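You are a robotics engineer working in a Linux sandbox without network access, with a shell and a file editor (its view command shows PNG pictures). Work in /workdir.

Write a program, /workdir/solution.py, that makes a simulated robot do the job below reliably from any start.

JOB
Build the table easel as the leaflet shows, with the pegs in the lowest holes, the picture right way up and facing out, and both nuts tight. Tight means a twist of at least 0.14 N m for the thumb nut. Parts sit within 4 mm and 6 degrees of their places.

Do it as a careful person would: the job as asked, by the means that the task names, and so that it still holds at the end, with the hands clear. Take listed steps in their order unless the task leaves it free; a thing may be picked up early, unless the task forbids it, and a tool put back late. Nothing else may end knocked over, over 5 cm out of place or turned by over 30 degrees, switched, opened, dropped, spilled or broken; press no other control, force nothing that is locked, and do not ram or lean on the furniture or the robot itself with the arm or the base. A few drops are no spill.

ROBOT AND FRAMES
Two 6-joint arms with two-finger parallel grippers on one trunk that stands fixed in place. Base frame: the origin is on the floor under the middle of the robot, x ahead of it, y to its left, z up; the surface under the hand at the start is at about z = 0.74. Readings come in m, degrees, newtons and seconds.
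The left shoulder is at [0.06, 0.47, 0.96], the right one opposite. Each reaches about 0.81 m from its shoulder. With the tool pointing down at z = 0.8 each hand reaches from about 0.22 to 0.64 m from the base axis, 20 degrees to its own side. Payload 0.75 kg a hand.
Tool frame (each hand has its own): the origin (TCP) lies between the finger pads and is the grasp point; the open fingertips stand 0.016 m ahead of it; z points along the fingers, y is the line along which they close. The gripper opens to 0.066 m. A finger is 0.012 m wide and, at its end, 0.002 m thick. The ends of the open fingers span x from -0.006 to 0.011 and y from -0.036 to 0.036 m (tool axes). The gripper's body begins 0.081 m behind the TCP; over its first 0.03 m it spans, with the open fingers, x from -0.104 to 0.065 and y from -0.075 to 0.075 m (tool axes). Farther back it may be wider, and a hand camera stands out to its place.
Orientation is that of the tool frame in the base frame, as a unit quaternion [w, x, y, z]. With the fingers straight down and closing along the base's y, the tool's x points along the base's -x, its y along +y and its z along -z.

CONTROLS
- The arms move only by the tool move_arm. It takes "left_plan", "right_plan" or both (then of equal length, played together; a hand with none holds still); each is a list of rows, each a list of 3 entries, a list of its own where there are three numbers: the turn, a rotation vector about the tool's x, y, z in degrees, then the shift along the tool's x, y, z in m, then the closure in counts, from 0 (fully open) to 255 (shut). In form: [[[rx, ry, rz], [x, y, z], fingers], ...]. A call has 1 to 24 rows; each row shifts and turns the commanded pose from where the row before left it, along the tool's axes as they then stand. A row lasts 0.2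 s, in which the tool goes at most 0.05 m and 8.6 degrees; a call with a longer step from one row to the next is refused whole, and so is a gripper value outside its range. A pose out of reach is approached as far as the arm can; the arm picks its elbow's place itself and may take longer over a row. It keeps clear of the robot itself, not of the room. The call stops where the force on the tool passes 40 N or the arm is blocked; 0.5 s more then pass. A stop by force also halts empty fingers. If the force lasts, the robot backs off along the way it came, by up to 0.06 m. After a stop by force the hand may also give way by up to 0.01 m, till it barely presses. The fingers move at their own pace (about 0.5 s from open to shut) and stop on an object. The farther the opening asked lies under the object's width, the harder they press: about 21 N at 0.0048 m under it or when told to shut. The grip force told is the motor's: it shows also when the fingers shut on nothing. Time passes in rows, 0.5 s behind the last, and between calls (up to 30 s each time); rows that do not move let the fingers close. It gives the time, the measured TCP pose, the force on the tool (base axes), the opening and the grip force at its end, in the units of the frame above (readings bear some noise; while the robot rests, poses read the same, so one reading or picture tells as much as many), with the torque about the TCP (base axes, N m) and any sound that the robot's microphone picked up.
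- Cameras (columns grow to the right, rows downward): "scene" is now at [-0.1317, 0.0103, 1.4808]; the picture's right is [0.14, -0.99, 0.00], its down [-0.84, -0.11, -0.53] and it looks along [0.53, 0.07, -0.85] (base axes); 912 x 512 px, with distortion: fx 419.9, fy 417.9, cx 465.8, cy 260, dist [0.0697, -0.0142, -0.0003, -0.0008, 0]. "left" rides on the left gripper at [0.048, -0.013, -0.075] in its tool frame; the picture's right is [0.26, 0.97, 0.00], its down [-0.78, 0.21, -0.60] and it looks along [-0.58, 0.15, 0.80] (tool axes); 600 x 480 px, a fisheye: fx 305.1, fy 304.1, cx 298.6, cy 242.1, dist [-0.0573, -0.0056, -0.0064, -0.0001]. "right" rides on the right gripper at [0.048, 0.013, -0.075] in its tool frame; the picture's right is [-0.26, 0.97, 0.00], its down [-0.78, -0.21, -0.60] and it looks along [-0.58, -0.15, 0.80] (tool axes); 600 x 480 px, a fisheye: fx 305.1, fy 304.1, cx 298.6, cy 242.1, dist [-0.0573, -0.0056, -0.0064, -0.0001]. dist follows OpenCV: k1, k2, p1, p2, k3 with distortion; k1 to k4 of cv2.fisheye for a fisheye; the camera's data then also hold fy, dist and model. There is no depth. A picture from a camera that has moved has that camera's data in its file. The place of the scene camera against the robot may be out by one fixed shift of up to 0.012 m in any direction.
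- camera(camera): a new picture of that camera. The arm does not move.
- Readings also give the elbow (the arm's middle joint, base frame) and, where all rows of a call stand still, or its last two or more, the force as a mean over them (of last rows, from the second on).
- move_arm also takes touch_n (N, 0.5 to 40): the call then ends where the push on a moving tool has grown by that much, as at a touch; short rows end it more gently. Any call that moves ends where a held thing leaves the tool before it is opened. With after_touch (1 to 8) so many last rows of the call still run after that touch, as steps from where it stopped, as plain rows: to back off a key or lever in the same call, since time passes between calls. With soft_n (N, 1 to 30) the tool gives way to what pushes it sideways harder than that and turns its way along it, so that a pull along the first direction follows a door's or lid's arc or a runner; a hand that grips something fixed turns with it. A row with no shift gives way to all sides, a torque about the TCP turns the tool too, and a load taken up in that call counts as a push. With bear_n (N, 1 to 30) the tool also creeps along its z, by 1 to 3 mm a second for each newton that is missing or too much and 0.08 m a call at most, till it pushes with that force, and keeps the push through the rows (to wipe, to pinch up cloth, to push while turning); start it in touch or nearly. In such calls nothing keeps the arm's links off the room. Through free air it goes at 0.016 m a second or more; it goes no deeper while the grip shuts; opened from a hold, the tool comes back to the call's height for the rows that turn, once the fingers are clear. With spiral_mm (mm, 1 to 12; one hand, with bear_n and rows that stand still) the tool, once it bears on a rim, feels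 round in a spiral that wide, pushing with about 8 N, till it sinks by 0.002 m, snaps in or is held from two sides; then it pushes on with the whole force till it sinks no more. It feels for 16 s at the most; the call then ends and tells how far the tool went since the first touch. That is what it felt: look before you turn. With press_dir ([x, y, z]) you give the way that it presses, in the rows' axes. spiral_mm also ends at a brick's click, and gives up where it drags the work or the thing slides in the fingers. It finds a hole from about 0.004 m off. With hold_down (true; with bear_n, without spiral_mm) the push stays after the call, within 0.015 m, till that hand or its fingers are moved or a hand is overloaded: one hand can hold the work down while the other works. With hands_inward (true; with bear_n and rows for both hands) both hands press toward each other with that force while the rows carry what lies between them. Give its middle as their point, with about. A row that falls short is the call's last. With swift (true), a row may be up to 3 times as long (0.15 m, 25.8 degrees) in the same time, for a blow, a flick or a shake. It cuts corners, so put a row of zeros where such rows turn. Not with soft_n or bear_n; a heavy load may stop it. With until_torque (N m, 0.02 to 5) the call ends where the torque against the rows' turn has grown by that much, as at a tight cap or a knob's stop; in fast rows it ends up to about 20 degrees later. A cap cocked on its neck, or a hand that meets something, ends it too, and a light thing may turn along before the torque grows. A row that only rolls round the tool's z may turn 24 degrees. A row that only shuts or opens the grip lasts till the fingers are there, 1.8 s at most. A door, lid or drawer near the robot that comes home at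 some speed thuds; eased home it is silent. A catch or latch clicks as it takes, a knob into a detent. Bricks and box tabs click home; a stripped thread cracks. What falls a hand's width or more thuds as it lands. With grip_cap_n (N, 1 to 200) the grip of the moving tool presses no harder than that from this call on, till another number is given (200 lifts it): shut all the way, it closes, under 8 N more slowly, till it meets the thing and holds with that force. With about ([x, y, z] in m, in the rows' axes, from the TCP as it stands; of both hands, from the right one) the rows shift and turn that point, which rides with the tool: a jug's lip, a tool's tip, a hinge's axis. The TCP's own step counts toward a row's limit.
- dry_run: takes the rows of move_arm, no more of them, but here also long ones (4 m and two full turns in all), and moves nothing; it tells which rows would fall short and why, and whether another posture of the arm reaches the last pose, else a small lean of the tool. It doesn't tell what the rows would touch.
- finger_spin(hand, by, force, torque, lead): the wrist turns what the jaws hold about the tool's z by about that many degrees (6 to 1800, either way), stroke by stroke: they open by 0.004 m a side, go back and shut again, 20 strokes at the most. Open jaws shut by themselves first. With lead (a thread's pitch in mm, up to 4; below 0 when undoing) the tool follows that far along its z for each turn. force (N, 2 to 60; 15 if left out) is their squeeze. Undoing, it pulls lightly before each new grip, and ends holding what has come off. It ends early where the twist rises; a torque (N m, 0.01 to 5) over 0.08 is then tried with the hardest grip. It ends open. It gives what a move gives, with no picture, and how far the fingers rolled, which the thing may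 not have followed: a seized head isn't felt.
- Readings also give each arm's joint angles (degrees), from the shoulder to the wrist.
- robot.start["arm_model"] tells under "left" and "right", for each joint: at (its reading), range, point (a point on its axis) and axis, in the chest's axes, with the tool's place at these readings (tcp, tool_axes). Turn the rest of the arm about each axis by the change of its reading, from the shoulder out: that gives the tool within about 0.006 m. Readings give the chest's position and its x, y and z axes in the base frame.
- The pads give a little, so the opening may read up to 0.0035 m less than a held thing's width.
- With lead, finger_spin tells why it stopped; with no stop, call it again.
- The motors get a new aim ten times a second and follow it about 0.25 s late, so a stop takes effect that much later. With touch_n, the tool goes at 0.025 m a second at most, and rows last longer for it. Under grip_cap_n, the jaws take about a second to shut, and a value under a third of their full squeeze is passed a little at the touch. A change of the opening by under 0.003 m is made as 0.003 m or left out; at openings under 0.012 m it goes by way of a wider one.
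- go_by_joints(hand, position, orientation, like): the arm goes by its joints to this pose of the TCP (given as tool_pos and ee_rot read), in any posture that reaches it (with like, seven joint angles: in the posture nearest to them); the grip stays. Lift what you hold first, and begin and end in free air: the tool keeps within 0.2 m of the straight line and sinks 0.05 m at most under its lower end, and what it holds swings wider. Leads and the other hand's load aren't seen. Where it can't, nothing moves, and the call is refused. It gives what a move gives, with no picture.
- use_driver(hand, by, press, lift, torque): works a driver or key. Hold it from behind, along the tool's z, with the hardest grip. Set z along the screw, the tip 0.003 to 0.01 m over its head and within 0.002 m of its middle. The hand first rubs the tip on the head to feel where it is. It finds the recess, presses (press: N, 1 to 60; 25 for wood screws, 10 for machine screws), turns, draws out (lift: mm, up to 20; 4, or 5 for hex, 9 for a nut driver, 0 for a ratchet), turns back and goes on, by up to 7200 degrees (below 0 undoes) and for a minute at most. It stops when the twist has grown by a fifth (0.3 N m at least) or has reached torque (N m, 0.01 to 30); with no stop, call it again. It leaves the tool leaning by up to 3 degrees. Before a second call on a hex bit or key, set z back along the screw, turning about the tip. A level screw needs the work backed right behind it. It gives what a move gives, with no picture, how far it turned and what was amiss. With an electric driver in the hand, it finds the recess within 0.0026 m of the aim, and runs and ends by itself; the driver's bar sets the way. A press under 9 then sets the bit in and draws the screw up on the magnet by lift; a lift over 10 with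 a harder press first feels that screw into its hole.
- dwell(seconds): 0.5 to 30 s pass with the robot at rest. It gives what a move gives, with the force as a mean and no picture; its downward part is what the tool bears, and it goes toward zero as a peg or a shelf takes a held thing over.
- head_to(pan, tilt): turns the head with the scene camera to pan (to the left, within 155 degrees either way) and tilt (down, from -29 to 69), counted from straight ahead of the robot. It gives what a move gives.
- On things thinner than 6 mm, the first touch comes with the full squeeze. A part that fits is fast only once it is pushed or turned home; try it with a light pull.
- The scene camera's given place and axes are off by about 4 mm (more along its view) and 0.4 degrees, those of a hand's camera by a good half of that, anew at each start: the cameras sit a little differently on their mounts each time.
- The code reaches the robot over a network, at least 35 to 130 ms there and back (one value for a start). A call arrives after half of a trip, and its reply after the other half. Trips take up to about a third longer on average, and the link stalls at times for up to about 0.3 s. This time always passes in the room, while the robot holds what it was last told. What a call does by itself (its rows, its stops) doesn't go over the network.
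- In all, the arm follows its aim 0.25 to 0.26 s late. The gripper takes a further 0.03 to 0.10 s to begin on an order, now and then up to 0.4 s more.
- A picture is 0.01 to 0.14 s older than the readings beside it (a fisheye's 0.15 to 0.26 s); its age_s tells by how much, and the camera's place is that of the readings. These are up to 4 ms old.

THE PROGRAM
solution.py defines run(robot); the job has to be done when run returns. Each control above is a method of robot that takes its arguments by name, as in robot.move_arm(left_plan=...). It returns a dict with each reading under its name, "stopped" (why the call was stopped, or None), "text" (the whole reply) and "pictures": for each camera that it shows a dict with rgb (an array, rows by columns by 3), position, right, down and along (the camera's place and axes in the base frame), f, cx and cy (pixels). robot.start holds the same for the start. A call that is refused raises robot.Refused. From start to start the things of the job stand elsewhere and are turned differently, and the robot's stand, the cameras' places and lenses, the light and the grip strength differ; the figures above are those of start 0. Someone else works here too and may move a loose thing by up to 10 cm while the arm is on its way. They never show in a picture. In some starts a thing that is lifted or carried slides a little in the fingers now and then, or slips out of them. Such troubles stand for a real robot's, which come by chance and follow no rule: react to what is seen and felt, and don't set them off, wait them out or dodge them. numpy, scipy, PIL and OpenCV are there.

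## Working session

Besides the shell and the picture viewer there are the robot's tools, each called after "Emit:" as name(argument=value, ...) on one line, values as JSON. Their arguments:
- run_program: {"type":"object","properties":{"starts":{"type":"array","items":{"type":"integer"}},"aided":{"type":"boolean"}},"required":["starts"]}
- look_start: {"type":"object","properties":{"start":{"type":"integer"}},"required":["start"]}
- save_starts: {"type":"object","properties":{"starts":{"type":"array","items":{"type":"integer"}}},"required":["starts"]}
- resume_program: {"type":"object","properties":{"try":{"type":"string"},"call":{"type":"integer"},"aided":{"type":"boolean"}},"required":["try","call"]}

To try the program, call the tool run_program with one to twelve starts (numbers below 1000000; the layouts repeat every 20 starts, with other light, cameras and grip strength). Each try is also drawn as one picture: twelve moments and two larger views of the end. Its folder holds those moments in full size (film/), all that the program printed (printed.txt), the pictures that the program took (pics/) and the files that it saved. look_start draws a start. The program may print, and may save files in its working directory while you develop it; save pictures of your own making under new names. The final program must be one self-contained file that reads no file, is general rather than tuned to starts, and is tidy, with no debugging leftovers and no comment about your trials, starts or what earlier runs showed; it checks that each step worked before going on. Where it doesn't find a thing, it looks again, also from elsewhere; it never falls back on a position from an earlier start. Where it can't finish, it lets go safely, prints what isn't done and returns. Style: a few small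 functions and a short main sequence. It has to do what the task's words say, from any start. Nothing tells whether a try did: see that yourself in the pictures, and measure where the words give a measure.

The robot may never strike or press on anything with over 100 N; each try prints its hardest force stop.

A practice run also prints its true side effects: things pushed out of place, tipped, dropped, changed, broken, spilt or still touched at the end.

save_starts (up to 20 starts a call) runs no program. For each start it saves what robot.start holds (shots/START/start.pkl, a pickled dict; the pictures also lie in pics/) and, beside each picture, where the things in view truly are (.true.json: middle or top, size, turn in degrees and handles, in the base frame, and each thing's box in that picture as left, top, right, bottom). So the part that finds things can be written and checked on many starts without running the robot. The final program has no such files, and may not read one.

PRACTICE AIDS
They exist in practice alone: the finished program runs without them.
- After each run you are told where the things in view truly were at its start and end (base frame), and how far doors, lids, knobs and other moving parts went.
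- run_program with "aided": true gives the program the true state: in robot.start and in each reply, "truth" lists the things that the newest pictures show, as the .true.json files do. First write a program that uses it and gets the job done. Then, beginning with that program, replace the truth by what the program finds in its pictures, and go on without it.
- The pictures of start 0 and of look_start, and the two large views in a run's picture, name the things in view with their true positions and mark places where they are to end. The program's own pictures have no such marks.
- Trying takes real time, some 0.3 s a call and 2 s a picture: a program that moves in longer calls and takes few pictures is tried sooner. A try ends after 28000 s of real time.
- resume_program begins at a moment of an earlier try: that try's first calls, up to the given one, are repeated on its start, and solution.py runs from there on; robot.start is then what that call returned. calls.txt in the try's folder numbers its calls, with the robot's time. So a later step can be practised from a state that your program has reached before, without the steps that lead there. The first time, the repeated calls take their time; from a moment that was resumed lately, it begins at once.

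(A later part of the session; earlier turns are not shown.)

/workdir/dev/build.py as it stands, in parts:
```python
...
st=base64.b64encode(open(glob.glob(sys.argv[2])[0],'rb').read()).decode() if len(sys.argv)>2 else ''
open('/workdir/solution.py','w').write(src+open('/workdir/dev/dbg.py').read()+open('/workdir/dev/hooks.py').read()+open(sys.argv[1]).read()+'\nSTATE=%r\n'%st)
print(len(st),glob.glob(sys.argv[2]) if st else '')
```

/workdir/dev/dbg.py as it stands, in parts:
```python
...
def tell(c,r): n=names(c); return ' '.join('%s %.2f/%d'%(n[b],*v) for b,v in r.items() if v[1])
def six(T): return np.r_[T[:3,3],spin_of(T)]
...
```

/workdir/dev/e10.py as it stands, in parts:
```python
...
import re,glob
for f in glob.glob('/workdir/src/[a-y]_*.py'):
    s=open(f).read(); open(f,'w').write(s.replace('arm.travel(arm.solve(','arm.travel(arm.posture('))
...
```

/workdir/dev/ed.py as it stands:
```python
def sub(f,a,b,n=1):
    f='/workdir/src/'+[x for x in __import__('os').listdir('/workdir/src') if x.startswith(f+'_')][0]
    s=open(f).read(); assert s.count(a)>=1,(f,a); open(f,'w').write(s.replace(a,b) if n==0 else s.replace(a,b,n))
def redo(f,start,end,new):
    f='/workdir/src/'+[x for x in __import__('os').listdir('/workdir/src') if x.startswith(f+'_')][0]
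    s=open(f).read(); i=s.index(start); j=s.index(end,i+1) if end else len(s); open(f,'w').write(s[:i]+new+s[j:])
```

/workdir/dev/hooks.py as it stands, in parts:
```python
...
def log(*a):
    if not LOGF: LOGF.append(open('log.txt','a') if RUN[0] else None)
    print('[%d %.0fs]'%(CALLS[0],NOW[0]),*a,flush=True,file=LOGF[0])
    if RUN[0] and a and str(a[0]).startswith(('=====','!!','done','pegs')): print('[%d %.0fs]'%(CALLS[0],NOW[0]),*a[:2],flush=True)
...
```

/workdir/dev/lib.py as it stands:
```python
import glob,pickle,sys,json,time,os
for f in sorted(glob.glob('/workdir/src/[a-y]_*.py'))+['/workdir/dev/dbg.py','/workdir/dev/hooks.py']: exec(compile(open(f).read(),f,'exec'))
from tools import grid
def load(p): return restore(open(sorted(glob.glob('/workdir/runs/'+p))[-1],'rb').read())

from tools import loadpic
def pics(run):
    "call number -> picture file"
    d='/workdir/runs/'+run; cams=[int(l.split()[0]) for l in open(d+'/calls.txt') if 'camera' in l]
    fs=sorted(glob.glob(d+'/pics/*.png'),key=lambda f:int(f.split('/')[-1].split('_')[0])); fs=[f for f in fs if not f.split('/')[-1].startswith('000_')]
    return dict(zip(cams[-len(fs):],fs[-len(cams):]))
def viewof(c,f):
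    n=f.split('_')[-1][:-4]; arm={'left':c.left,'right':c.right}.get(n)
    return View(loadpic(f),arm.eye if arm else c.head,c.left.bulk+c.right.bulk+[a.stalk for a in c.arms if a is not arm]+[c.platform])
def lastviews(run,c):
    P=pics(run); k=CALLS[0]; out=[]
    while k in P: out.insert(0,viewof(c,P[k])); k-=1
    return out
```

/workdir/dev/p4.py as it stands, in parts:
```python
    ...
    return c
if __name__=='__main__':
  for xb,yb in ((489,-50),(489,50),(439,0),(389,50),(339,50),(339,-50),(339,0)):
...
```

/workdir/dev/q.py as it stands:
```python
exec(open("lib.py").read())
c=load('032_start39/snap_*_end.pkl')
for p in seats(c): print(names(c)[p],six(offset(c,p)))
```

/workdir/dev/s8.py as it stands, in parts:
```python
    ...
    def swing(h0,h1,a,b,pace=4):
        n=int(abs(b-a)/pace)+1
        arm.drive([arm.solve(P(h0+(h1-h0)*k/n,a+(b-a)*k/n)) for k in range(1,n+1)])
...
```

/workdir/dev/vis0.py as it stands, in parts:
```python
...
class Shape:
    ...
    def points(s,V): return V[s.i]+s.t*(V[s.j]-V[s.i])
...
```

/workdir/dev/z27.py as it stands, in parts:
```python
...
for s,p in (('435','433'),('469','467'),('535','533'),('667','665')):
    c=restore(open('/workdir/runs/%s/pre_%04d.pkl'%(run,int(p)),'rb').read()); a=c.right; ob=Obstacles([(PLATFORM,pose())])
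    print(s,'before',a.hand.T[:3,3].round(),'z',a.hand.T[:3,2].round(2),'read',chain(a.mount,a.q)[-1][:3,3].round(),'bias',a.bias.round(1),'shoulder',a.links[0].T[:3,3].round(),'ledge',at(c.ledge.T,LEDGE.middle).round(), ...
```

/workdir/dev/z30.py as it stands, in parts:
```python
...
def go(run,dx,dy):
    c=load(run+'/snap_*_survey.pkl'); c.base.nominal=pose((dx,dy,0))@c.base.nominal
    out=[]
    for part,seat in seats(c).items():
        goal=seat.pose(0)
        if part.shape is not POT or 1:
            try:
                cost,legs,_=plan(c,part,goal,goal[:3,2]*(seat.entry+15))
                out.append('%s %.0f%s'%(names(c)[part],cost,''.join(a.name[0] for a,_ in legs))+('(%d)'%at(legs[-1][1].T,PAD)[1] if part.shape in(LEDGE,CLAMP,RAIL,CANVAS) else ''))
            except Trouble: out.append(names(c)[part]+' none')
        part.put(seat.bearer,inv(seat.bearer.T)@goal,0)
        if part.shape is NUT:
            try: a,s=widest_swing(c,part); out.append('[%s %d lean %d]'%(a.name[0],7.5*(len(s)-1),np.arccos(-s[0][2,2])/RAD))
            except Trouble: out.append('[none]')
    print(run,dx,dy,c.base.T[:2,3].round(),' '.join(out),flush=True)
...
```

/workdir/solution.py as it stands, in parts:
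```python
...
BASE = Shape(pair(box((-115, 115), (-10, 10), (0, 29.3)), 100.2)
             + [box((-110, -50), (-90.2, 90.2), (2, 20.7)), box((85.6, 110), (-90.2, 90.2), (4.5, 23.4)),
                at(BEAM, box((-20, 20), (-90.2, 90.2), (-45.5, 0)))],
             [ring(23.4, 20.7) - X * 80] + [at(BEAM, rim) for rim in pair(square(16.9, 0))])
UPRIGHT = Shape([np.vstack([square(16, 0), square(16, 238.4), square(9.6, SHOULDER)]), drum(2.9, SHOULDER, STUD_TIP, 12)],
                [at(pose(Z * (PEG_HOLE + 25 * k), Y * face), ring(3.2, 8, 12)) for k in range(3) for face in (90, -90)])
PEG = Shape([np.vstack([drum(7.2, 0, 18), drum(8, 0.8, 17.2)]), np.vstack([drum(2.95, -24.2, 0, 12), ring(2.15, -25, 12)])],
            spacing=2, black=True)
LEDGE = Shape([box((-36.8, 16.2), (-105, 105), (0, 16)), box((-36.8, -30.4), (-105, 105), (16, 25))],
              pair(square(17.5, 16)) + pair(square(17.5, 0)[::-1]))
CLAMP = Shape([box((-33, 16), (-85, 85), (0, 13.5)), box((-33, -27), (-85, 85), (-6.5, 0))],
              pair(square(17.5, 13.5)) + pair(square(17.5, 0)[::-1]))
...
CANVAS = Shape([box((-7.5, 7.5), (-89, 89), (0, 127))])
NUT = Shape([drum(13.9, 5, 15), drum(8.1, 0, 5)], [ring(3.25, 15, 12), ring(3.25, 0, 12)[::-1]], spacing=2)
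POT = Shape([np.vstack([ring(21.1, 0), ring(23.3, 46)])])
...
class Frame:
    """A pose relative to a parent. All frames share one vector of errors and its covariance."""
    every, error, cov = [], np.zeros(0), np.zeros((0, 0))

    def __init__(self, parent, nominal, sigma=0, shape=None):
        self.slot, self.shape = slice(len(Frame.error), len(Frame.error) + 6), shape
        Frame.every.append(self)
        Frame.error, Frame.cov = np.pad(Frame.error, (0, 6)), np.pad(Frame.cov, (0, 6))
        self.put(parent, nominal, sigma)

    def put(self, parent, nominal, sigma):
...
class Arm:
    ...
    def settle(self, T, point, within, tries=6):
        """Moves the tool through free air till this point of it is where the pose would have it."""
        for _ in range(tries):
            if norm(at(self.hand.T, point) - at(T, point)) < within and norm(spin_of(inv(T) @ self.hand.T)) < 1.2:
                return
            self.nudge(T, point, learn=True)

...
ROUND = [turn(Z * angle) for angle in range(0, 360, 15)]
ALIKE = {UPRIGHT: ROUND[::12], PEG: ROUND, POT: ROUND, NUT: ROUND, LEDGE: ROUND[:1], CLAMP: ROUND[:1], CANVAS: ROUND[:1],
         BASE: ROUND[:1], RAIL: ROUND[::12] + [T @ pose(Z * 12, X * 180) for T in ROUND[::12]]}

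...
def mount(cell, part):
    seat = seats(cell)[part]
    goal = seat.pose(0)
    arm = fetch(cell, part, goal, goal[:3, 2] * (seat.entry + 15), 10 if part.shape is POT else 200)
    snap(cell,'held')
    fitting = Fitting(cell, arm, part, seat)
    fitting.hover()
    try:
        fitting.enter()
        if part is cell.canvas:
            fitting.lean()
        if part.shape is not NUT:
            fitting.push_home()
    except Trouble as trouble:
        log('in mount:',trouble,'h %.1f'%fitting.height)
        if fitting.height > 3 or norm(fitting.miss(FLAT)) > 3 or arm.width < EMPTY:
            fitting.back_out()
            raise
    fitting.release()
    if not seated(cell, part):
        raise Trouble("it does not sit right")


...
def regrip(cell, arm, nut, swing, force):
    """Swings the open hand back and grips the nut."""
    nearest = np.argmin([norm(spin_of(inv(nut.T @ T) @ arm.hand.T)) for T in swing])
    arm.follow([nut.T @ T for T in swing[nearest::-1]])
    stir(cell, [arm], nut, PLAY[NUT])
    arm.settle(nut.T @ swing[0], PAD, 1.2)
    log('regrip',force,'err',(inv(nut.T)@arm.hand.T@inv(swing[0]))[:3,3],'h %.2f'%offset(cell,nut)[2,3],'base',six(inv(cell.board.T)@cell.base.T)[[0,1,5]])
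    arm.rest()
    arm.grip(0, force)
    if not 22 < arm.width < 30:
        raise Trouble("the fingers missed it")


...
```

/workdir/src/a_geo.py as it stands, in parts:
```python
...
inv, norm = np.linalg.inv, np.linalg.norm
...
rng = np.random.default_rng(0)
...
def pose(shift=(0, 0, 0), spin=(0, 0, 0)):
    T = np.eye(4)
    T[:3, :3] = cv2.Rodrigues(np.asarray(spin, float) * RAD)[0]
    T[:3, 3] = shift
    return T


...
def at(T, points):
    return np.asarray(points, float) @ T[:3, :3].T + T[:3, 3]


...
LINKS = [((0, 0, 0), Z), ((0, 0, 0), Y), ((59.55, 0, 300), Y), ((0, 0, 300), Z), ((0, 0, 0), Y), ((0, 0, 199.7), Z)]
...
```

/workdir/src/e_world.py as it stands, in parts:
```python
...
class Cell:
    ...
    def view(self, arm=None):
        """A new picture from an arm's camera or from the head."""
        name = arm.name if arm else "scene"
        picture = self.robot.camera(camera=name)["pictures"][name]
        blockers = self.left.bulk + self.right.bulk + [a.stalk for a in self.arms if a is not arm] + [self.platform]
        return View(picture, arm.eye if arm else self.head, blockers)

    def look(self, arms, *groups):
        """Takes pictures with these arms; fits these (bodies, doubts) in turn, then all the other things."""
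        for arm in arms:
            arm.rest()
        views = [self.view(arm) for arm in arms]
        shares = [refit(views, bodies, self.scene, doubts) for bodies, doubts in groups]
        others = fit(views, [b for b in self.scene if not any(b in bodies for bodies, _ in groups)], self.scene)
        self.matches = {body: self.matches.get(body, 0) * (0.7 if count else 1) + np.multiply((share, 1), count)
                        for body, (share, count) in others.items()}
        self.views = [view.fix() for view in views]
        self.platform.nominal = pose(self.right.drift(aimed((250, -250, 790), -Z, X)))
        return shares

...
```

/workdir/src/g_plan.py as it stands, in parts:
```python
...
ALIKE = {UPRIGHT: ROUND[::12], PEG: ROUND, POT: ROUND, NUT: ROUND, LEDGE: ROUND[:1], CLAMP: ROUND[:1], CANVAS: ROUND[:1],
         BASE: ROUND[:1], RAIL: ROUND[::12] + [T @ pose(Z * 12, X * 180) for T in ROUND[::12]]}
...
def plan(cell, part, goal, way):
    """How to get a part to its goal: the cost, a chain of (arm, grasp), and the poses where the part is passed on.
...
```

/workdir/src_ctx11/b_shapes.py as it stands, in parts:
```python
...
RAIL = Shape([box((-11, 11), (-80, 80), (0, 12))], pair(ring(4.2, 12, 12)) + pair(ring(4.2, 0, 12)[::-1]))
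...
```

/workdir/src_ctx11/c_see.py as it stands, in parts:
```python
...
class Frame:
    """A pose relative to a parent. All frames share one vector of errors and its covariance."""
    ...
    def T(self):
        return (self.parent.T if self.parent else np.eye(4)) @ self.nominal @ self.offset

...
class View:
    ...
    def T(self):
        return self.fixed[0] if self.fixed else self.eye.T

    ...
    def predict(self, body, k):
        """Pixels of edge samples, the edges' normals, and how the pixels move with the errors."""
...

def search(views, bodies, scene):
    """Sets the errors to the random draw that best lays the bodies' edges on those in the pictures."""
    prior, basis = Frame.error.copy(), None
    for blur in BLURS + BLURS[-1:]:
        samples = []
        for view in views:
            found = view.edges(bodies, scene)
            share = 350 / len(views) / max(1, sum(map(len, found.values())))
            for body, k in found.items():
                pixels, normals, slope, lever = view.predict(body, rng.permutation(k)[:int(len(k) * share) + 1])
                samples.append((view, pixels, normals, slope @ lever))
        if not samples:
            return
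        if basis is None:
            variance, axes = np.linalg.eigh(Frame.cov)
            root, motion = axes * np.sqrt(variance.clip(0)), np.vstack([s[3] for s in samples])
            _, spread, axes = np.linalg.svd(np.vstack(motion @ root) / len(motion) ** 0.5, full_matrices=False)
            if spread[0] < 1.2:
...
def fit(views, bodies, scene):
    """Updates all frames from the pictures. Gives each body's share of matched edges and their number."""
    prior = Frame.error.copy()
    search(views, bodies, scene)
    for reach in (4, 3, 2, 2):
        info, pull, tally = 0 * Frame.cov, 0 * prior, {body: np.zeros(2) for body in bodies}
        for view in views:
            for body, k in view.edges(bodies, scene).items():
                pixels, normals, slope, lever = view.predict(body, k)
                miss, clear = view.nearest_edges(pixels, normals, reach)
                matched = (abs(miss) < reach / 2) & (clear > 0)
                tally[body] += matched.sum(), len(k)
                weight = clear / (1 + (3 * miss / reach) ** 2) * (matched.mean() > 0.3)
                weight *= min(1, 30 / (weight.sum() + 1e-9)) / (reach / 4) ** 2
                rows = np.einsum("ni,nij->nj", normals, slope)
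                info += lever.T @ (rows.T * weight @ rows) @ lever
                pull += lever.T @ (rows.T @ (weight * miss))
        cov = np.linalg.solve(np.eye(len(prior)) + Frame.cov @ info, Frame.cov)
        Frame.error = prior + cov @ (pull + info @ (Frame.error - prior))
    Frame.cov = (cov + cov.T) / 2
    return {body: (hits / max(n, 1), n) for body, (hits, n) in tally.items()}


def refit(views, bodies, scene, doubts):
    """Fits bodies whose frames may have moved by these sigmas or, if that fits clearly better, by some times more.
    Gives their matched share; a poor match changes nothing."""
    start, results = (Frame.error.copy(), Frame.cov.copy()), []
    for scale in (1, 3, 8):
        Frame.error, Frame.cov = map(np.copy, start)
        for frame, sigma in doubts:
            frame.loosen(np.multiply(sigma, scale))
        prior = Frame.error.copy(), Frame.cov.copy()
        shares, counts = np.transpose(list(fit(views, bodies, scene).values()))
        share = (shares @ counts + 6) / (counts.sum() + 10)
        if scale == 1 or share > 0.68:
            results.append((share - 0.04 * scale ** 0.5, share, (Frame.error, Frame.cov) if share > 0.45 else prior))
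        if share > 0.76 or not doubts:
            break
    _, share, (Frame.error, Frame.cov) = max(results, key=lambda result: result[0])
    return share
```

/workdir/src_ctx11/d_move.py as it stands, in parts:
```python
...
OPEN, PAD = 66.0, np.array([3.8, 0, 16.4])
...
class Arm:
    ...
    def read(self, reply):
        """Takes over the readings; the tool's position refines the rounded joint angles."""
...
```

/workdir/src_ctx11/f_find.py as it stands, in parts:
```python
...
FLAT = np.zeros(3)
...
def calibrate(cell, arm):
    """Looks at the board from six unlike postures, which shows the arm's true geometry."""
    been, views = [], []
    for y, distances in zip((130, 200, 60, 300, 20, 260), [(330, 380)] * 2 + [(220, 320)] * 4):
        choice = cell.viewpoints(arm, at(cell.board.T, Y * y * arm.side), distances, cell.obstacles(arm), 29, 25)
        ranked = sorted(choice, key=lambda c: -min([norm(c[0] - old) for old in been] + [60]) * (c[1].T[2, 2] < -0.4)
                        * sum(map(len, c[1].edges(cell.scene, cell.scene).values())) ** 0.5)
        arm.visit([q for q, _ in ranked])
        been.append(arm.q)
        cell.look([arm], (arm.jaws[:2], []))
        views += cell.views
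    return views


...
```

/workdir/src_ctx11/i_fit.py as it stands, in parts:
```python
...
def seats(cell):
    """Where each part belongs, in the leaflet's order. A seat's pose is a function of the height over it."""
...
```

View /workdir/v/a.png

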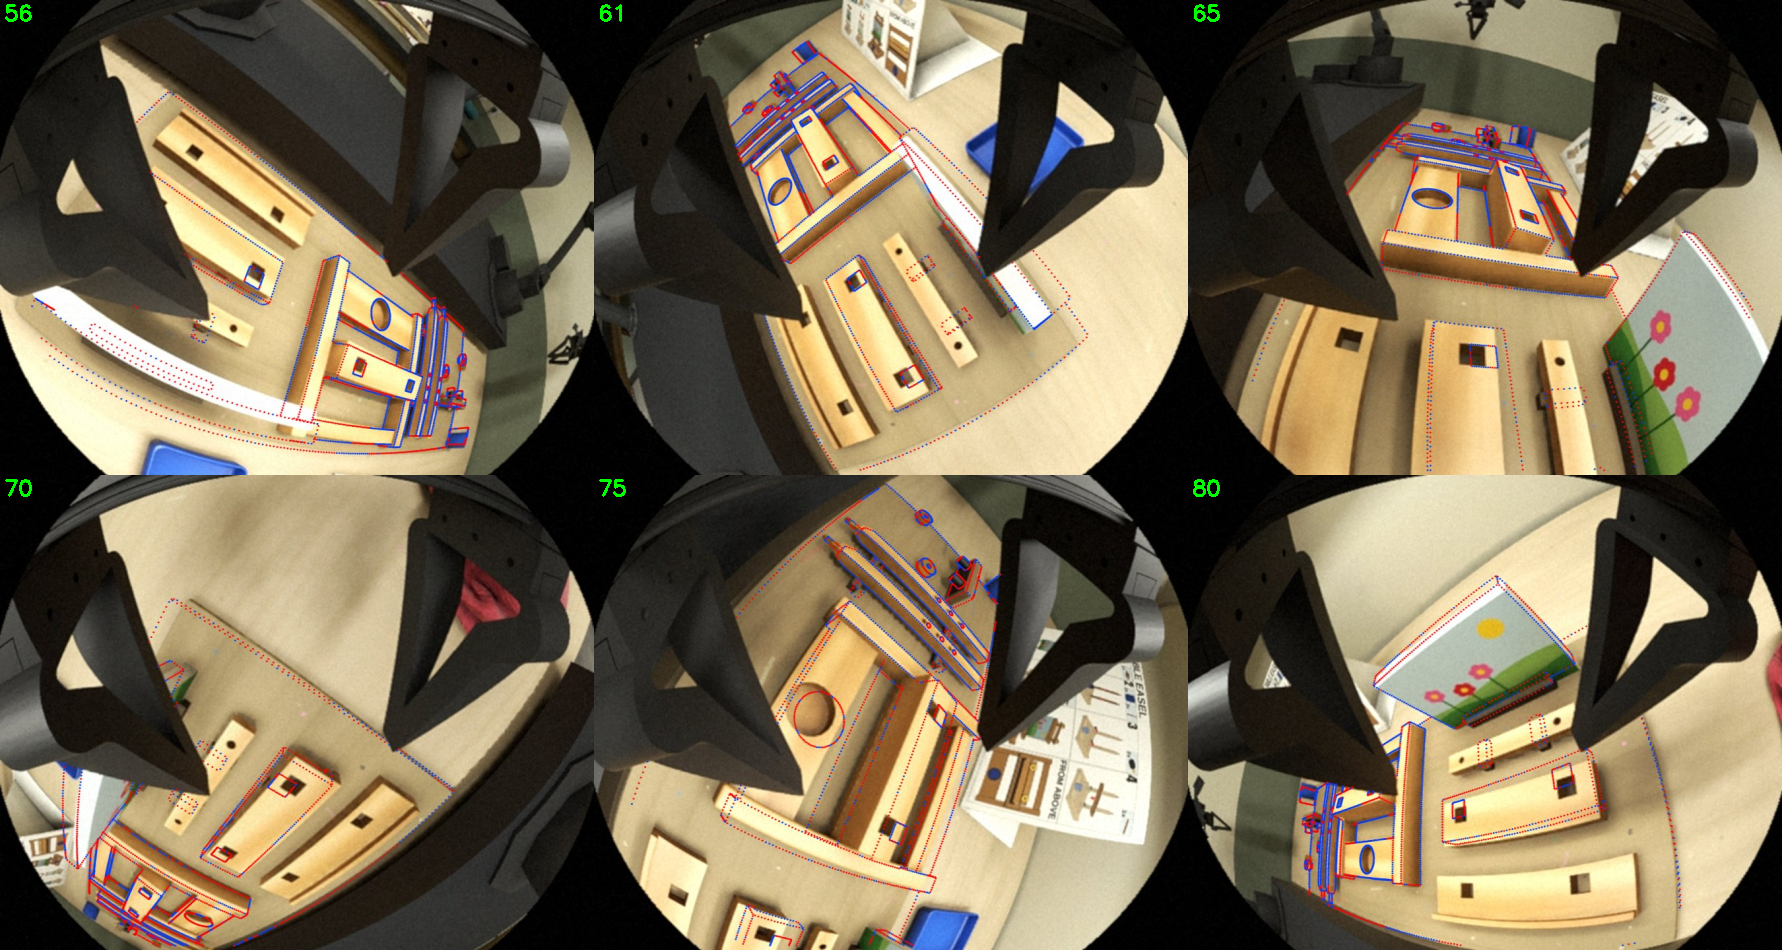

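```bash
cd /workdir/dev; export OMP_NUM_THREADS=1; ls ../runs/032_start48/pre_00* | head -20; cat > z35.py <<'E'
exec(open("lib.py").read())
def share(r): 
    s,n=np.transpose(list(r.values())); return s@n/n.sum()
def replay(run,call):
    P=pics(run); c=load(run+'/pre_%04d.pkl'%call); arms,groups=c.extra
    return c,[viewof(c,P[call+1+k]) for k in range(len(arms))],arms,groups
if __name__=='__main__':
  run=sys.argv[1]
  for call in map(int,sys.argv[2:]):
    for k in range(6):
        c,views,arms,groups=replay(run,call)
        for b,d in groups: refit(views,b,c.scene,d)
        t0=time.time(); r=fit(views,c.scene,c.scene)
        print(call,'%.2f'%share(r),arms[0].bias,six(c.board.T)[[0,1,5]],tell(c,r),'%.1fs'%(time.time()-t0))
E
python z35.py 032_start48 55
```

```text
../runs/032_start48/pre_0011.pkl
../runs/032_start48/pre_0016.pkl
../runs/032_start48/pre_0020.pkl
../runs/032_start48/pre_0024.pkl
../runs/032_start48/pre_0028.pkl
../runs/032_start48/pre_0032.pkl
../runs/032_start48/pre_0039.pkl
../runs/032_start48/pre_0043.pkl
../runs/032_start48/pre_0047.pkl
../runs/032_start48/pre_0055.pkl
../runs/032_start48/pre_0060.pkl
../runs/032_start48/pre_0064.pkl
../runs/032_start48/pre_0069.pkl
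../runs/032_start48/pre_0074.pkl
../runs/032_start48/pre_0079.pkl
../runs/032_start48/pre_0084.pkl
../runs/032_start48/pre_0088.pkl
../runs/032_start48/pre_0092.pkl
../runs/032_start48/pre_0097.pkl
55 0.64 [-0.49  0.49 -1.08  2.33  3.44 -2.91] [349.51   3.64   0.82] board 0.66/567 base 0.56/1093 clamp 0.63/197 canvas 0.35/126 up0 0.86/310 up1 0.86/321 peg0 0.96/48 peg1 0.78/45 pot 0.76/100 nut0 0.26/84 nut1 0.41/116 0.7s
55 0.87 [-0.56  0.98 -1.43  2.28  4.12 -2.93] [349.38   3.74   0.74] board 0.82/558 base 0.95/1090 clamp 0.97/213 canvas 0.98/120 up0 0.88/308 up1 0.86/321 peg0 0.89/47 peg1 0.64/44 pot 0.84/92 nut0 0.29/83 nut1 0.57/117 0.6s
55 0.81 [-0.53  1.05 -1.35  2.39  3.98 -2.99] [349.5    3.64   0.75] board 0.80/553 base 0.90/1090 clamp 0.96/210 canvas 0.03/121 up0 0.89/307 up1 0.87/321 peg0 0.96/47 peg1 0.73/44 pot 0.79/95 nut0 0.27/83 nut1 0.43/117 0.6s
55 0.70 [-0.46  0.84 -1.18  2.44  3.57 -3.02] [349.67   3.59   0.8 ] board 0.66/555 base 0.80/1091 clamp 0.27/203 canvas 0.31/124 up0 0.87/307 up1 0.84/321 peg0 1.00/47 peg1 0.70/44 pot 0.78/89 nut0 0.25/83 nut1 0.37/116 0.7s
55 0.61 [-0.43  0.56 -0.93  2.54  3.09 -3.05] [349.89   3.63   0.85] board 0.52/552 base 0.59/1094 clamp 0.63/193 canvas 0.15/128 up0 0.85/309 up1 0.84/321 peg0 0.98/48 peg1 0.71/45 pot 0.69/91 nut0 0.25/84 nut1 0.35/116 0.7s
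55 0.83 [-0.53  1.03 -1.39  2.32  4.03 -2.94] [349.59   3.6    0.76] board 0.86/554 base 0.91/1091 clamp 0.97/210 canvas 0.22/121 up0 0.89/308 up1 0.87/321 peg0 0.94/47 peg1 0.80/44 pot 0.73/100 nut0 0.27/83 nut1 0.40/117 0.6s
```

```bash
cd /workdir/dev; export OMP_NUM_THREADS=1; cat > z36.py <<'E'
src=open('z35.py').read().split("if __name__")[0]; exec(src)
import re
mode=sys.argv[1]
code=open('/workdir/src/c_see.py').read()
s=code[code.index('def search('):code.index('def refit(')]
if 'i' in mode:
    s=s.replace("    for reach in (4, 3, 2, 2):\n","    reaches = [4, 3, 2, 2]\n    for _ in range(12):\n        reach = reaches[0]\n")
    s=s.replace("        Frame.error = prior + cov @ (pull + info @ (Frame.error - prior))\n","        step = prior + cov @ (pull + info @ (Frame.error - prior)) - Frame.error\n        Frame.error = Frame.error + step\n        if step @ info @ step < 25: reaches.pop(0)\n        if not reaches: break\n")
if 'w' in mode:
    s=s.replace("""            share = 350 / len(views) / max(1, sum(map(len, found.values())))
            for body, k in found.items():
                pixels, normals, slope, lever = view.predict(body, rng.permutation(k)[:int(len(k) * share) + 1])""",
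"""            sizes = [len(k) / norm(at(body.T, body.shape.points[k]) - view.T[:3, 3], axis=1).mean() ** 2 for body, k in found.items()]
            for (body, k), size in zip(found.items(), sizes):
                pixels, normals, slope, lever = view.predict(body, rng.permutation(k)[:int(350 / len(views) * size / sum(sizes)) + 1])""")
exec(s)
out=[];t0=time.time()
for run in sorted(os.listdir('../runs')):
    if run[:3] not in ('031','032'): continue
    L=open('../runs/%s/log.txt'%run).read()
    for a in 'lr':
        call=int(re.search(r"\[(\d+) \d+s\] look \['%s'\] %sf0"%(a,a),L)[1])-1
        res=[]; c,views,arms,groups=replay(run,call)
        for b,d in groups: refit(views,b,c.scene,d)
        e,cv=Frame.error.copy(),Frame.cov.copy()
        for k in range(4):
            Frame.error,Frame.cov=e.copy(),cv.copy(); res.append(share(fit(views,c.scene,c.scene)))
        out.append(res)
        if max(res)-min(res)>0.05 or min(res)<0.7: print(run,a,np.array(res))
out=np.array(out); print(mode,out.mean(),(out<out.max(1,keepdims=True)-0.05).mean(),np.sort(out.max(1))[:8],time.time()-t0)
E
(python z36.py - > /tmp/m0.txt; python z36.py w > /tmp/m2.txt) & python z36.py i > /tmp/m1.txt; python z36.py iw > /tmp/m3.txt; wait; tail -n 12 /tmp/m[0-3].txt
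```

```text
==> /tmp/m0.txt <==
032_start48 r [0.85 0.85 0.62 0.78]
- 0.8781666216271674 0.010416666666666666 [0.8  0.82 0.84 0.84 0.84 0.85 0.85 0.85] 133.7308530807495

==> /tmp/m1.txt <==
032_start48 r [0.86 0.86 0.62 0.86]
i 0.8785362603296232 0.005208333333333333 [0.8  0.82 0.83 0.84 0.84 0.85 0.85 0.85] 136.52247762680054

==> /tmp/m2.txt <==
032_start48 r [0.6  0.54 0.55 0.55]
w 0.8736667605248357 0.005208333333333333 [0.6  0.79 0.82 0.83 0.84 0.84 0.85 0.85] 131.05527567863464

==> /tmp/m3.txt <==
032_start48 r [0.59 0.54 0.51 0.52]
iw 0.8732639201695879 0.010416666666666666 [0.59 0.8  0.82 0.83 0.84 0.84 0.85 0.85] 133.24455881118774
```

```bash
cd /workdir/dev; export OMP_NUM_THREADS=1; cat > e15.py <<'E'
from ed import *
sub('c',"    for reach in (4, 3, 2, 2):\n","    reaches, rounds = [4, 3, 2, 2], 0\n    while reaches:\n        reach, rounds = reaches[0], rounds + 1\n")
sub('c',"        Frame.error = prior + cov @ (pull + info @ (Frame.error - prior))\n",
"""        step = prior + cov @ (pull + info @ (Frame.error - prior)) - Frame.error
        Frame.error = Frame.error + step
        if step @ info @ step < 25 or rounds > 8:
            del reaches[0]
""")
sub('e',"""        others = fit(views, [b for b in self.scene if not any(b in bodies for bodies, _ in groups)], self.scene)
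""","""        rest = [b for b in self.scene if not any(b in bodies for bodies, _ in groups)]
        others = fit(views, rest, self.scene) if rest else {}
""")
sub('f',"""    been, views = [], []
""","""    been, views, doubts = [], [], [(link, np.r_[FLAT, axis * 0.12]) for link, (_, axis) in zip(arm.links[1:], LINKS)]
""")
sub('f',"cell.look([arm], (arm.jaws[:2], []))","cell.look([arm], (arm.jaws[:2], []), (cell.scene, doubts))")
E
python e15.py; cat > z37.py <<'E'
src=open('z35.py').read().split("if __name__")[0]; exec(src)
run=sys.argv[1]
for call in map(int,sys.argv[2:]):
    for k in range(8 if call==55 else 2):
        c,views,arms,groups=replay(run,call); arm=arms[0]
        refit(views,arm.jaws[:2],c.scene,[])
        doubts=[(link, np.r_[FLAT, axis * 0.12]) for link, (_, axis) in zip(arm.links[1:], LINKS)]
        t0=time.time(); r=refit(views,c.scene,c.scene,doubts)
        print(call,'%.2f'%r,arms[0].bias,six(c.board.T)[[0,1,5]],'%.1fs'%(time.time()-t0))
c=load(run+'/snap_*_end.pkl'); print(c.right.bias,c.left.bias,six(c.board.T))
E
python z37.py 032_start48 55 60 64 69 74 79
```

```text
55 0.83 [-0.54  1.04 -1.41  2.32  4.05 -2.97] [349.55   3.61   0.76] 1.1s
55 0.86 [-0.54  1.01 -1.45  2.25  4.11 -2.85] [349.33   3.67   0.73] 1.0s
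55 0.86 [-0.54  0.95 -1.38  2.27  4.05 -2.81] [348.64   3.64   0.65] 1.0s
55 0.86 [-0.69  1.87 -2.64  2.08  4.51 -2.72] [349.72   3.62   0.78] 2.6s
55 0.86 [-0.53  0.97 -1.38  2.27  4.07 -2.81] [348.68   3.64   0.65] 1.1s
55 0.86 [-0.54  1.01 -1.45  2.26  4.11 -2.86] [349.35   3.68   0.73] 1.2s
55 0.86 [-0.54  0.99 -1.45  2.23  4.12 -2.83] [349.31   3.61   0.72] 0.9s
55 0.86 [-0.54  1.   -1.45  2.23  4.13 -2.84] [349.3    3.63   0.72] 0.9s
60 0.75 [-1.35  1.89 -3.19  1.64  3.92 -3.77] [348.91   3.92   0.67] 2.7s
60 0.74 [-1.36  0.13 -0.31  1.8   2.55 -3.83] [348.66   4.01   0.63] 2.7s
64 0.59 [-1.01  0.67 -1.32  2.27  2.68 -2.5 ] [350.04   4.06   0.67] 2.4s
64 0.83 [-0.95  0.98 -2.91  2.06  4.19 -3.17] [349.52   4.23   0.71] 1.8s
69 0.85 [ 0.44  2.91 -6.44  2.43  6.03 -0.22] [350.34   4.11   0.77] 2.0s
69 0.85 [ 0.47  2.94 -6.43  2.46  6.   -0.2 ] [350.42   4.11   0.78] 2.1s
74 0.84 [-2.44 -0.51 -0.38  1.49  1.97 -4.03] [349.98   4.34   0.77] 1.5s
74 0.84 [-2.46 -0.53 -0.35  1.49  1.94 -4.03] [349.8    4.4    0.76] 1.5s
79 0.84 [-0.28  3.19 -5.22  1.17  4.89 -1.33] [350.     3.82   0.83] 2.5s
79 0.83 [-0.28  3.18 -5.21  1.17  4.89 -1.33] [350.02   3.82   0.83] 2.5s
[-0.68 -0.15 -0.71  2.03  3.45 -2.26] [ 0.33 -0.19 -0.    1.88  0.52  0.03] [349.7    3.34 748.93   0.    -0.     0.96]
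```

```bash
cd /workdir/dev; export OMP_NUM_THREADS=1; cat > z38.py <<'E'
exec(open("lib.py").read())
full=ALIKE[RAIL]
for run in sys.argv[1:]:
    c=load(run+'/snap_*_clamp.pkl'); part=c.rail
    if part not in c.scene: continue
    s=seats(c)[part]; g=s.pose(0); out=[]
    for al in (full,full[:2]):
        ALIKE[RAIL]=al
        cost,legs,spots=plan(c,part,g,g[:3,2]*(s.entry+15)); out.append('%.1f %s'%(cost,[(a.name[0],at(g.T,PAD).round().tolist(),g.T[:3,2].round(1).tolist()) for a,g in legs]))
    print(run,*out,sep='\n   ',flush=True)
E
python z38.py 032_start24 032_start26 032_start30 032_start32 032_start38 032_start40 > /tmp/a.txt & python z38.py 032_start53 032_start48 031_start27 031_start21 031_start22 031_start23 > /tmp/b.txt; wait; cat /tmp/a.txt /tmp/b.txt; grep -h "plan rail" ../runs/032_start3[28]/log.txt
```

```text
032_start24
   24.2 [('r', [0.0, -40.0, 5.0], [0.0, 0.8, -0.6])]
   24.2 [('r', [0.0, -40.0, 5.0], [0.0, 0.8, -0.6])]
032_start26
   26.3 [('r', [0.0, 2.0, 4.0], [0.0, 0.5, -0.9]), ('l', [0.0, 39.0, 6.0], [-0.0, -1.0, 0.3])]
   26.7 [('r', [0.0, 1.0, 4.0], [0.0, 0.3, -1.0]), ('l', [0.0, 39.0, 6.0], [-0.0, -1.0, -0.3])]
032_start30
   14.8 [('r', [0.0, 40.0, 5.0], [-0.0, -0.8, -0.6])]
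   14.8 [('r', [0.0, 40.0, 5.0], [-0.0, -0.8, -0.6])]
032_start32
   26.3 [('r', [-0.0, -67.0, 6.0], [0.0, 0.9, -0.4])]
   26.3 [('r', [-0.0, -67.0, 6.0], [0.0, 0.9, -0.4])]
032_start38
   31.4 [('r', [-0.0, -70.0, 4.0], [0.0, 0.0, -1.0]), ('l', [0.0, 53.0, 6.0], [-0.0, -1.0, -0.3])]
   31.5 [('r', [0.0, -70.0, 4.0], [0.0, 0.0, -1.0]), ('l', [0.0, 67.0, 6.0], [-0.0, -1.0, -0.3])]
032_start40
   25.8 [('r', [4.0, 0.0, 6.0], [1.0, 0.0, 0.0]), ('l', [0.0, -25.0, 6.0], [0.0, 1.0, -0.3])]
   25.3 [('r', [4.0, -1.0, 6.0], [1.0, -0.3, 0.0]), ('l', [-0.0, -39.0, 6.0], [0.0, 1.0, -0.3])]
032_start53
   26.5 [('r', [0.0, 12.0, 4.0], [-0.0, -0.5, -0.9]), ('l', [0.0, -67.0, 6.0], [0.0, 1.0, -0.3])]
   26.4 [('r', [0.0, 13.0, 4.0], [-0.0, -0.3, -1.0]), ('l', [-0.0, -39.0, 6.0], [0.0, 1.0, -0.3])]
031_start27
   21.0 [('r', [0.0, -67.0, 5.0], [0.0, 0.9, -0.5])]
   21.0 [('r', [0.0, -67.0, 5.0], [0.0, 0.9, -0.5])]
031_start21
   12.3 [('r', [0.0, 2.0, 5.0], [0.0, 0.7, -0.7])]
   12.3 [('r', [0.0, 2.0, 5.0], [0.0, 0.7, -0.7])]
031_start22
   10.6 [('r', [0.0, -2.0, 5.0], [0.0, -0.7, -0.7])]
   10.6 [('r', [0.0, -2.0, 5.0], [0.0, -0.7, -0.7])]
031_start23
   15.8 [('r', [0.0, -12.0, 5.0], [0.0, 0.8, -0.6])]
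   15.8 [('r', [0.0, -12.0, 5.0], [0.0, 0.8, -0.6])]
[737 1188s] plan rail 26.3 [('right', array([ -0., -67.,   6.]), array([ 0. ,  0.9, -0.4]))]
[946 1519s] plan rail 30.3 [('right', array([  0., -70.,   4.]), array([ 0.,  0., -1.])), ('left', array([ 0., 67.,  6.]), array([-0. , -1. , -0.3]))]
```

```bash
cd /workdir/dev; export OMP_NUM_THREADS=1; cat > e16.py <<'E'
from ed import *
sub('g','''ALIKE = {UPRIGHT: ROUND[::12], PEG: ROUND, POT: ROUND, NUT: ROUND, LEDGE: ROUND[:1], CLAMP: ROUND[:1], CANVAS: ROUND[:1],
         BASE: ROUND[:1], RAIL: ROUND[::12] + [T @ pose(Z * 12, X * 180) for T in ROUND[::12]]}''',
'''ALIKE = {PEG: ROUND, POT: ROUND, NUT: ROUND, UPRIGHT: ROUND[::12], RAIL: ROUND[::12],
         LEDGE: ROUND[:1], CLAMP: ROUND[:1], CANVAS: ROUND[:1], BASE: ROUND[:1]}''')
sub('j','arm.settle(nut.T @ swing[0], PAD, 1.2)','arm.settle(nut.T @ swing[0], PAD, 1.2, 12)')
E
python e16.py; cat > final.py <<'E'
"writes the tidy solution.py"
import glob,re,ast
src='\n\n'.join(open(f).read().strip('\n')+'\n' for f in sorted(glob.glob('/workdir/src/[a-y]_*.py')))
src=src.replace("    except Trouble as trouble:\n        log('in mount:'","    except Trouble:\n        log('in mount:'")
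src=''.join(l for l in src.splitlines(True) if not re.match(r'\s*(log|snap)\(',l) and 'Frame.every.append' not in l)
src=src.replace("every, error, cov = [], np.zeros(0), np.zeros((0, 0))","error, cov = np.zeros(0), np.zeros((0, 0))")
src=re.sub(r'\n{4,}','\n\n\n',src)
ast.parse(src); assert not re.search(r'[^.\w](log|snap|names|six)\(',src) and 'every' not in re.sub(r'""".*?"""','',src,flags=re.S)
open('/workdir/solution.py','w').write(src); print(src.count('\n'),'lines; longest',max(map(len,src.splitlines())))
E
python final.py; python -m pyflakes ../solution.py 2>&1 | head; python - <<'E'
import ast,builtins,re
src=open('/workdir/solution.py').read(); t=ast.parse(src)
defs=[n.name for n in ast.walk(t) if isinstance(n,(ast.FunctionDef,ast.ClassDef))]
print('unused',[d for d in defs if len(re.findall(r'\b%s\b'%d,src))<2])
g={}; exec(src,g)
import symtable
def walk(s):
    for x in s.get_symbols():
        if x.is_global() and x.is_referenced() and x.get_name() not in g and not hasattr(builtins,x.get_name()): print('undefined',x.get_name(),s.get_name())
        if s.get_type()=='function' and x.is_local() and x.is_assigned() and not x.is_referenced() and x.get_name()!='_' and not any(x.get_name() in c.get_frees() for c in s.get_children() if c.get_type()=='function'): print('unused local',x.get_name(),s.get_name())
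    for c in s.get_children(): walk(c)
walk(symtable.symtable(src,'s','exec'))
print([k for k in g if k.isupper() and len(re.findall(r'\b%s\b'%k,src))<2])
E
awk 'length>135' ../solution.py | wc -l; tail -175 ../solution.py
```

```text
1816 lines; longest 149
python3.13: No module named pyflakes
unused []
undefined rim top
undefined k top
undefined face top
undefined x top
undefined rest top
undefined side top
undefined spin top
undefined height top
undefined closing top
undefined toward top
undefined g top
undefined angle top
unused local normal __init__
unused local left __init__
unused local right __init__
unused local xx ridges
unused local xy ridges
unused local yy ridges
unused local pace travel
unused local others meadow
unused local points meadow
unused local turned handovers
unused local spares handovers
unused local free widest_swing
unused local spread pusher
[]
5
    for height in (4, 1, 10):
        guess = inv(peg.parent.T) @ seats(cell)[peg].pose(height) @ turn(-Y * 3)
        peg.put(peg.parent, guess, 0)
        choice = cell.viewpoints(arm, at(peg.T, Z * 9), (100, 220), cell.obstacles(arm), 21, 40, cell.base.T[:3, 1] * arm.side)
        ranked = sorted(choice, key=lambda c: -len(c[1].edges([peg], cell.scene).get(peg, ())) / norm(c[1].T[:3, 3] - peg.T[:3, 3]) ** 0.5
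                        * (1 - abs(unit(c[1].T[:3, 3] - peg.T[:3, 3]) @ axis)))
        arm.visit([q for q, _ in ranked])
        with suppress(Trouble):
            share = stir(cell, [arm], peg, (0.3, 0.3, 5, 0.5, 0.5, 0))
            x, y, out = offset(cell, peg)[:3, 3]
            if share > 0.65 and np.hypot(x, y) < 3.5 and out > -2:
                return out
    peg.put(peg.parent, guess, 0)
    return height


def misplaced(cell, tolerance):
    """The pushes that the pegs and the canvas need; they creep when the easel is rocked."""
    pushes = [(peg, (-2.5, 0, 18), -Z, 1.5) for peg in cell.pegs if gauge(cell, peg) > tolerance]
    behold(cell, [[cell.canvas], [cell.ledge]], at(cell.canvas.T, Z * 30), 130)
    stir(cell, cell.arms, cell.canvas, SHIFTED)
    aside = offset(cell, cell.canvas)[1, 3]
    return pushes + [(cell.canvas, (0, 89 * np.sign(aside), 35), -Y * np.sign(aside), -1)] * int(abs(aside) > tolerance)


# ---------------------------------------------------------------- the job

NAMES = {POT: "the pot", UPRIGHT: "an upright", PEG: "a peg", LEDGE: "the ledge", CANVAS: "the canvas",
         CLAMP: "the clamp bar", RAIL: "the head rail", NUT: "a thumb nut"}


def clear_hands(cell):
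    """Takes the empty hands away; a hand that has lost its part is empty, too."""
    for arm in cell.arms:
        if arm.held and arm.width < EMPTY:
            arm.held.put(cell.board, inv(cell.board.T) @ arm.held.T, 0)
            cell.scene.remove(arm.held)
            arm.held = None
        if not arm.held and cell.obstacles(arm).gap(arm.body(arm.q, arm.width)) < 10:
            with suppress(Trouble):
                withdraw(arm, max(12, 34 - arm.width) * (arm.width > EMPTY))
        arm.anchor()
    for arm in cell.arms:
        if not arm.held:
            with suppress(Trouble):
                cell.park(arm)


def start_afresh(cell):
    """After trouble: clears the hands and finds the easel anew."""
    clear_hands(cell)
    refit([cell.view()], [cell.base] + cell.easel, cell.scene, [(cell.base, (6, 6, 0, 0, 0, 2))])


def found_at(cell, part, parent, T):
    """Whether a close look from two sides shows the part near this pose."""
    part.put(parent, inv(parent.T) @ T, 0)
    cell.scene = [other for other in cell.scene if other is not part] + [part]
    behold(cell, [[part]], at(T, part.shape.middle), 100)
    return cell.look(cell.arms, ([part], [(part, SHIFTED)]))[0] > (0.6 if part.shape.black else 0.68)


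def relocate(cell, part, places, spread=0):
    """Finds a part at one of these (parent, pose) places or else somewhere near where it was last."""
    last = inv(cell.board.T) @ part.T
    if not any(found_at(cell, part, *place) for place in places):
        part.put(cell.board, last, 0)
        seek(cell, part, at(last, part.shape.middle) + rng.normal(size=3) * spread, 140)


def recover(cell, part, attempt):
    """Finds a part anew: in the hand, where it was last, in its seat, where it lay at first or nearby.
    Every other time a held part is put down."""
    start_afresh(cell)
    seat, arm = seats(cell)[part], cell.holder
    if arm:
        behold(cell, [[part]], at(part.T, part.shape.middle), 100)
        sight(cell, cell.arms, part, SLID)
        cell.park(cell.other(arm))
        if attempt % 2:
            return
        put_down(cell, arm)
    places = [(part.parent, part.T)] * (part in cell.scene)
    if norm(offset(cell, part)[:2, 3]) < 12:
        places.append((seat.bearer, seat.pose(6 * (part.shape is NUT))))
    if part in cell.homes and norm((inv(cell.board.T @ cell.homes[part]) @ part.T)[:3, 3]) < 60:
        places.append((cell.board, cell.board.T @ cell.homes[part]))
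    relocate(cell, part, places, 15 * min(attempt - 1, 5))
    for other in cell.loose:
        if other is not part and Obstacles([(part.shape, part.T)]).gap([(other.shape, other.T)]) < 25:
            refit(cell.views, [other], cell.scene, [(other, SHIFTED)])


def review(cell):
    """Looks for the loose parts that seem to have been moved."""
    for part in cell.strays * (not cell.holder):
        with suppress(Trouble):
            relocate(cell, part, [(cell.board, part.T)])


def install(cell, part):
    """Puts a part in its place, in several attempts if need be."""
    for attempt in range(12):
        try:
            if attempt or part not in cell.scene:
                recover(cell, part, attempt)
            review(cell)
            if not seated(cell, part):
                mount(cell, part)
            if part.shape is NUT:
                tighten(cell, part)
            return
        except Trouble as trouble:
            print(f"Trouble with {NAMES[part.shape]}: {trouble}.")
    raise Trouble(f"{NAMES[part.shape]} could not be {'put on and tightened' if part.shape is NUT else 'put in'}")


@contextmanager
def recovering(cell, what):
    """Tells of trouble in a step that is not vital, and goes on."""
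    try:
        yield
    except Trouble as trouble:
        print(f"Trouble with {what}: {trouble}.")
        start_afresh(cell)


def set_up(cell):
    """Finds the parts and brings the base within easy reach."""
    survey(cell)
    with recovering(cell, "the base"):
        draw_near(cell)


def true_up(cell):
    """Pushes back what has crept till it measures right."""
    for tolerance in (2.4, 2.7, 3, 3.4, 3.8):
        pushes = None
        with recovering(cell, "measuring"):
            pushes = misplaced(cell, tolerance)
        if pushes == []:
            return
        for push in pushes or []:
            with recovering(cell, NAMES[push[0].shape]):
                shove(cell, *push)


def finish(cell):
    """Puts down what is still held, takes the hands away and tells what is not in its place."""
    for _ in range(3):
        clear_hands(cell)
        if not cell.holder:
            break
        with suppress(Trouble):
            put_down(cell, cell.holder)
    for part in seats(cell):
        T = offset(cell, part)
        if part not in cell.easel or abs(T[:3, 3]).max() > 4 or T[2, 2] < np.cos((12 if part.shape is PEG else 6) * RAD):
            print(f"Not done: {NAMES[part.shape]} is not in its place.")
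    if meadow(cell, cell.views, cell.canvas.T) < 0.3:
        print("Not done: the picture does not show the right way up.")


def run(robot):
    Frame.error, Frame.cov = np.zeros(0), np.zeros((0, 0))
    cell = Cell(robot)
    try:
        set_up(cell)
        for part in seats(cell):
            install(cell, part)
            if part.shape is NUT:
                true_up(cell)
    except Trouble as trouble:
        print(f"Not done: {trouble}.")
    finish(cell)
```

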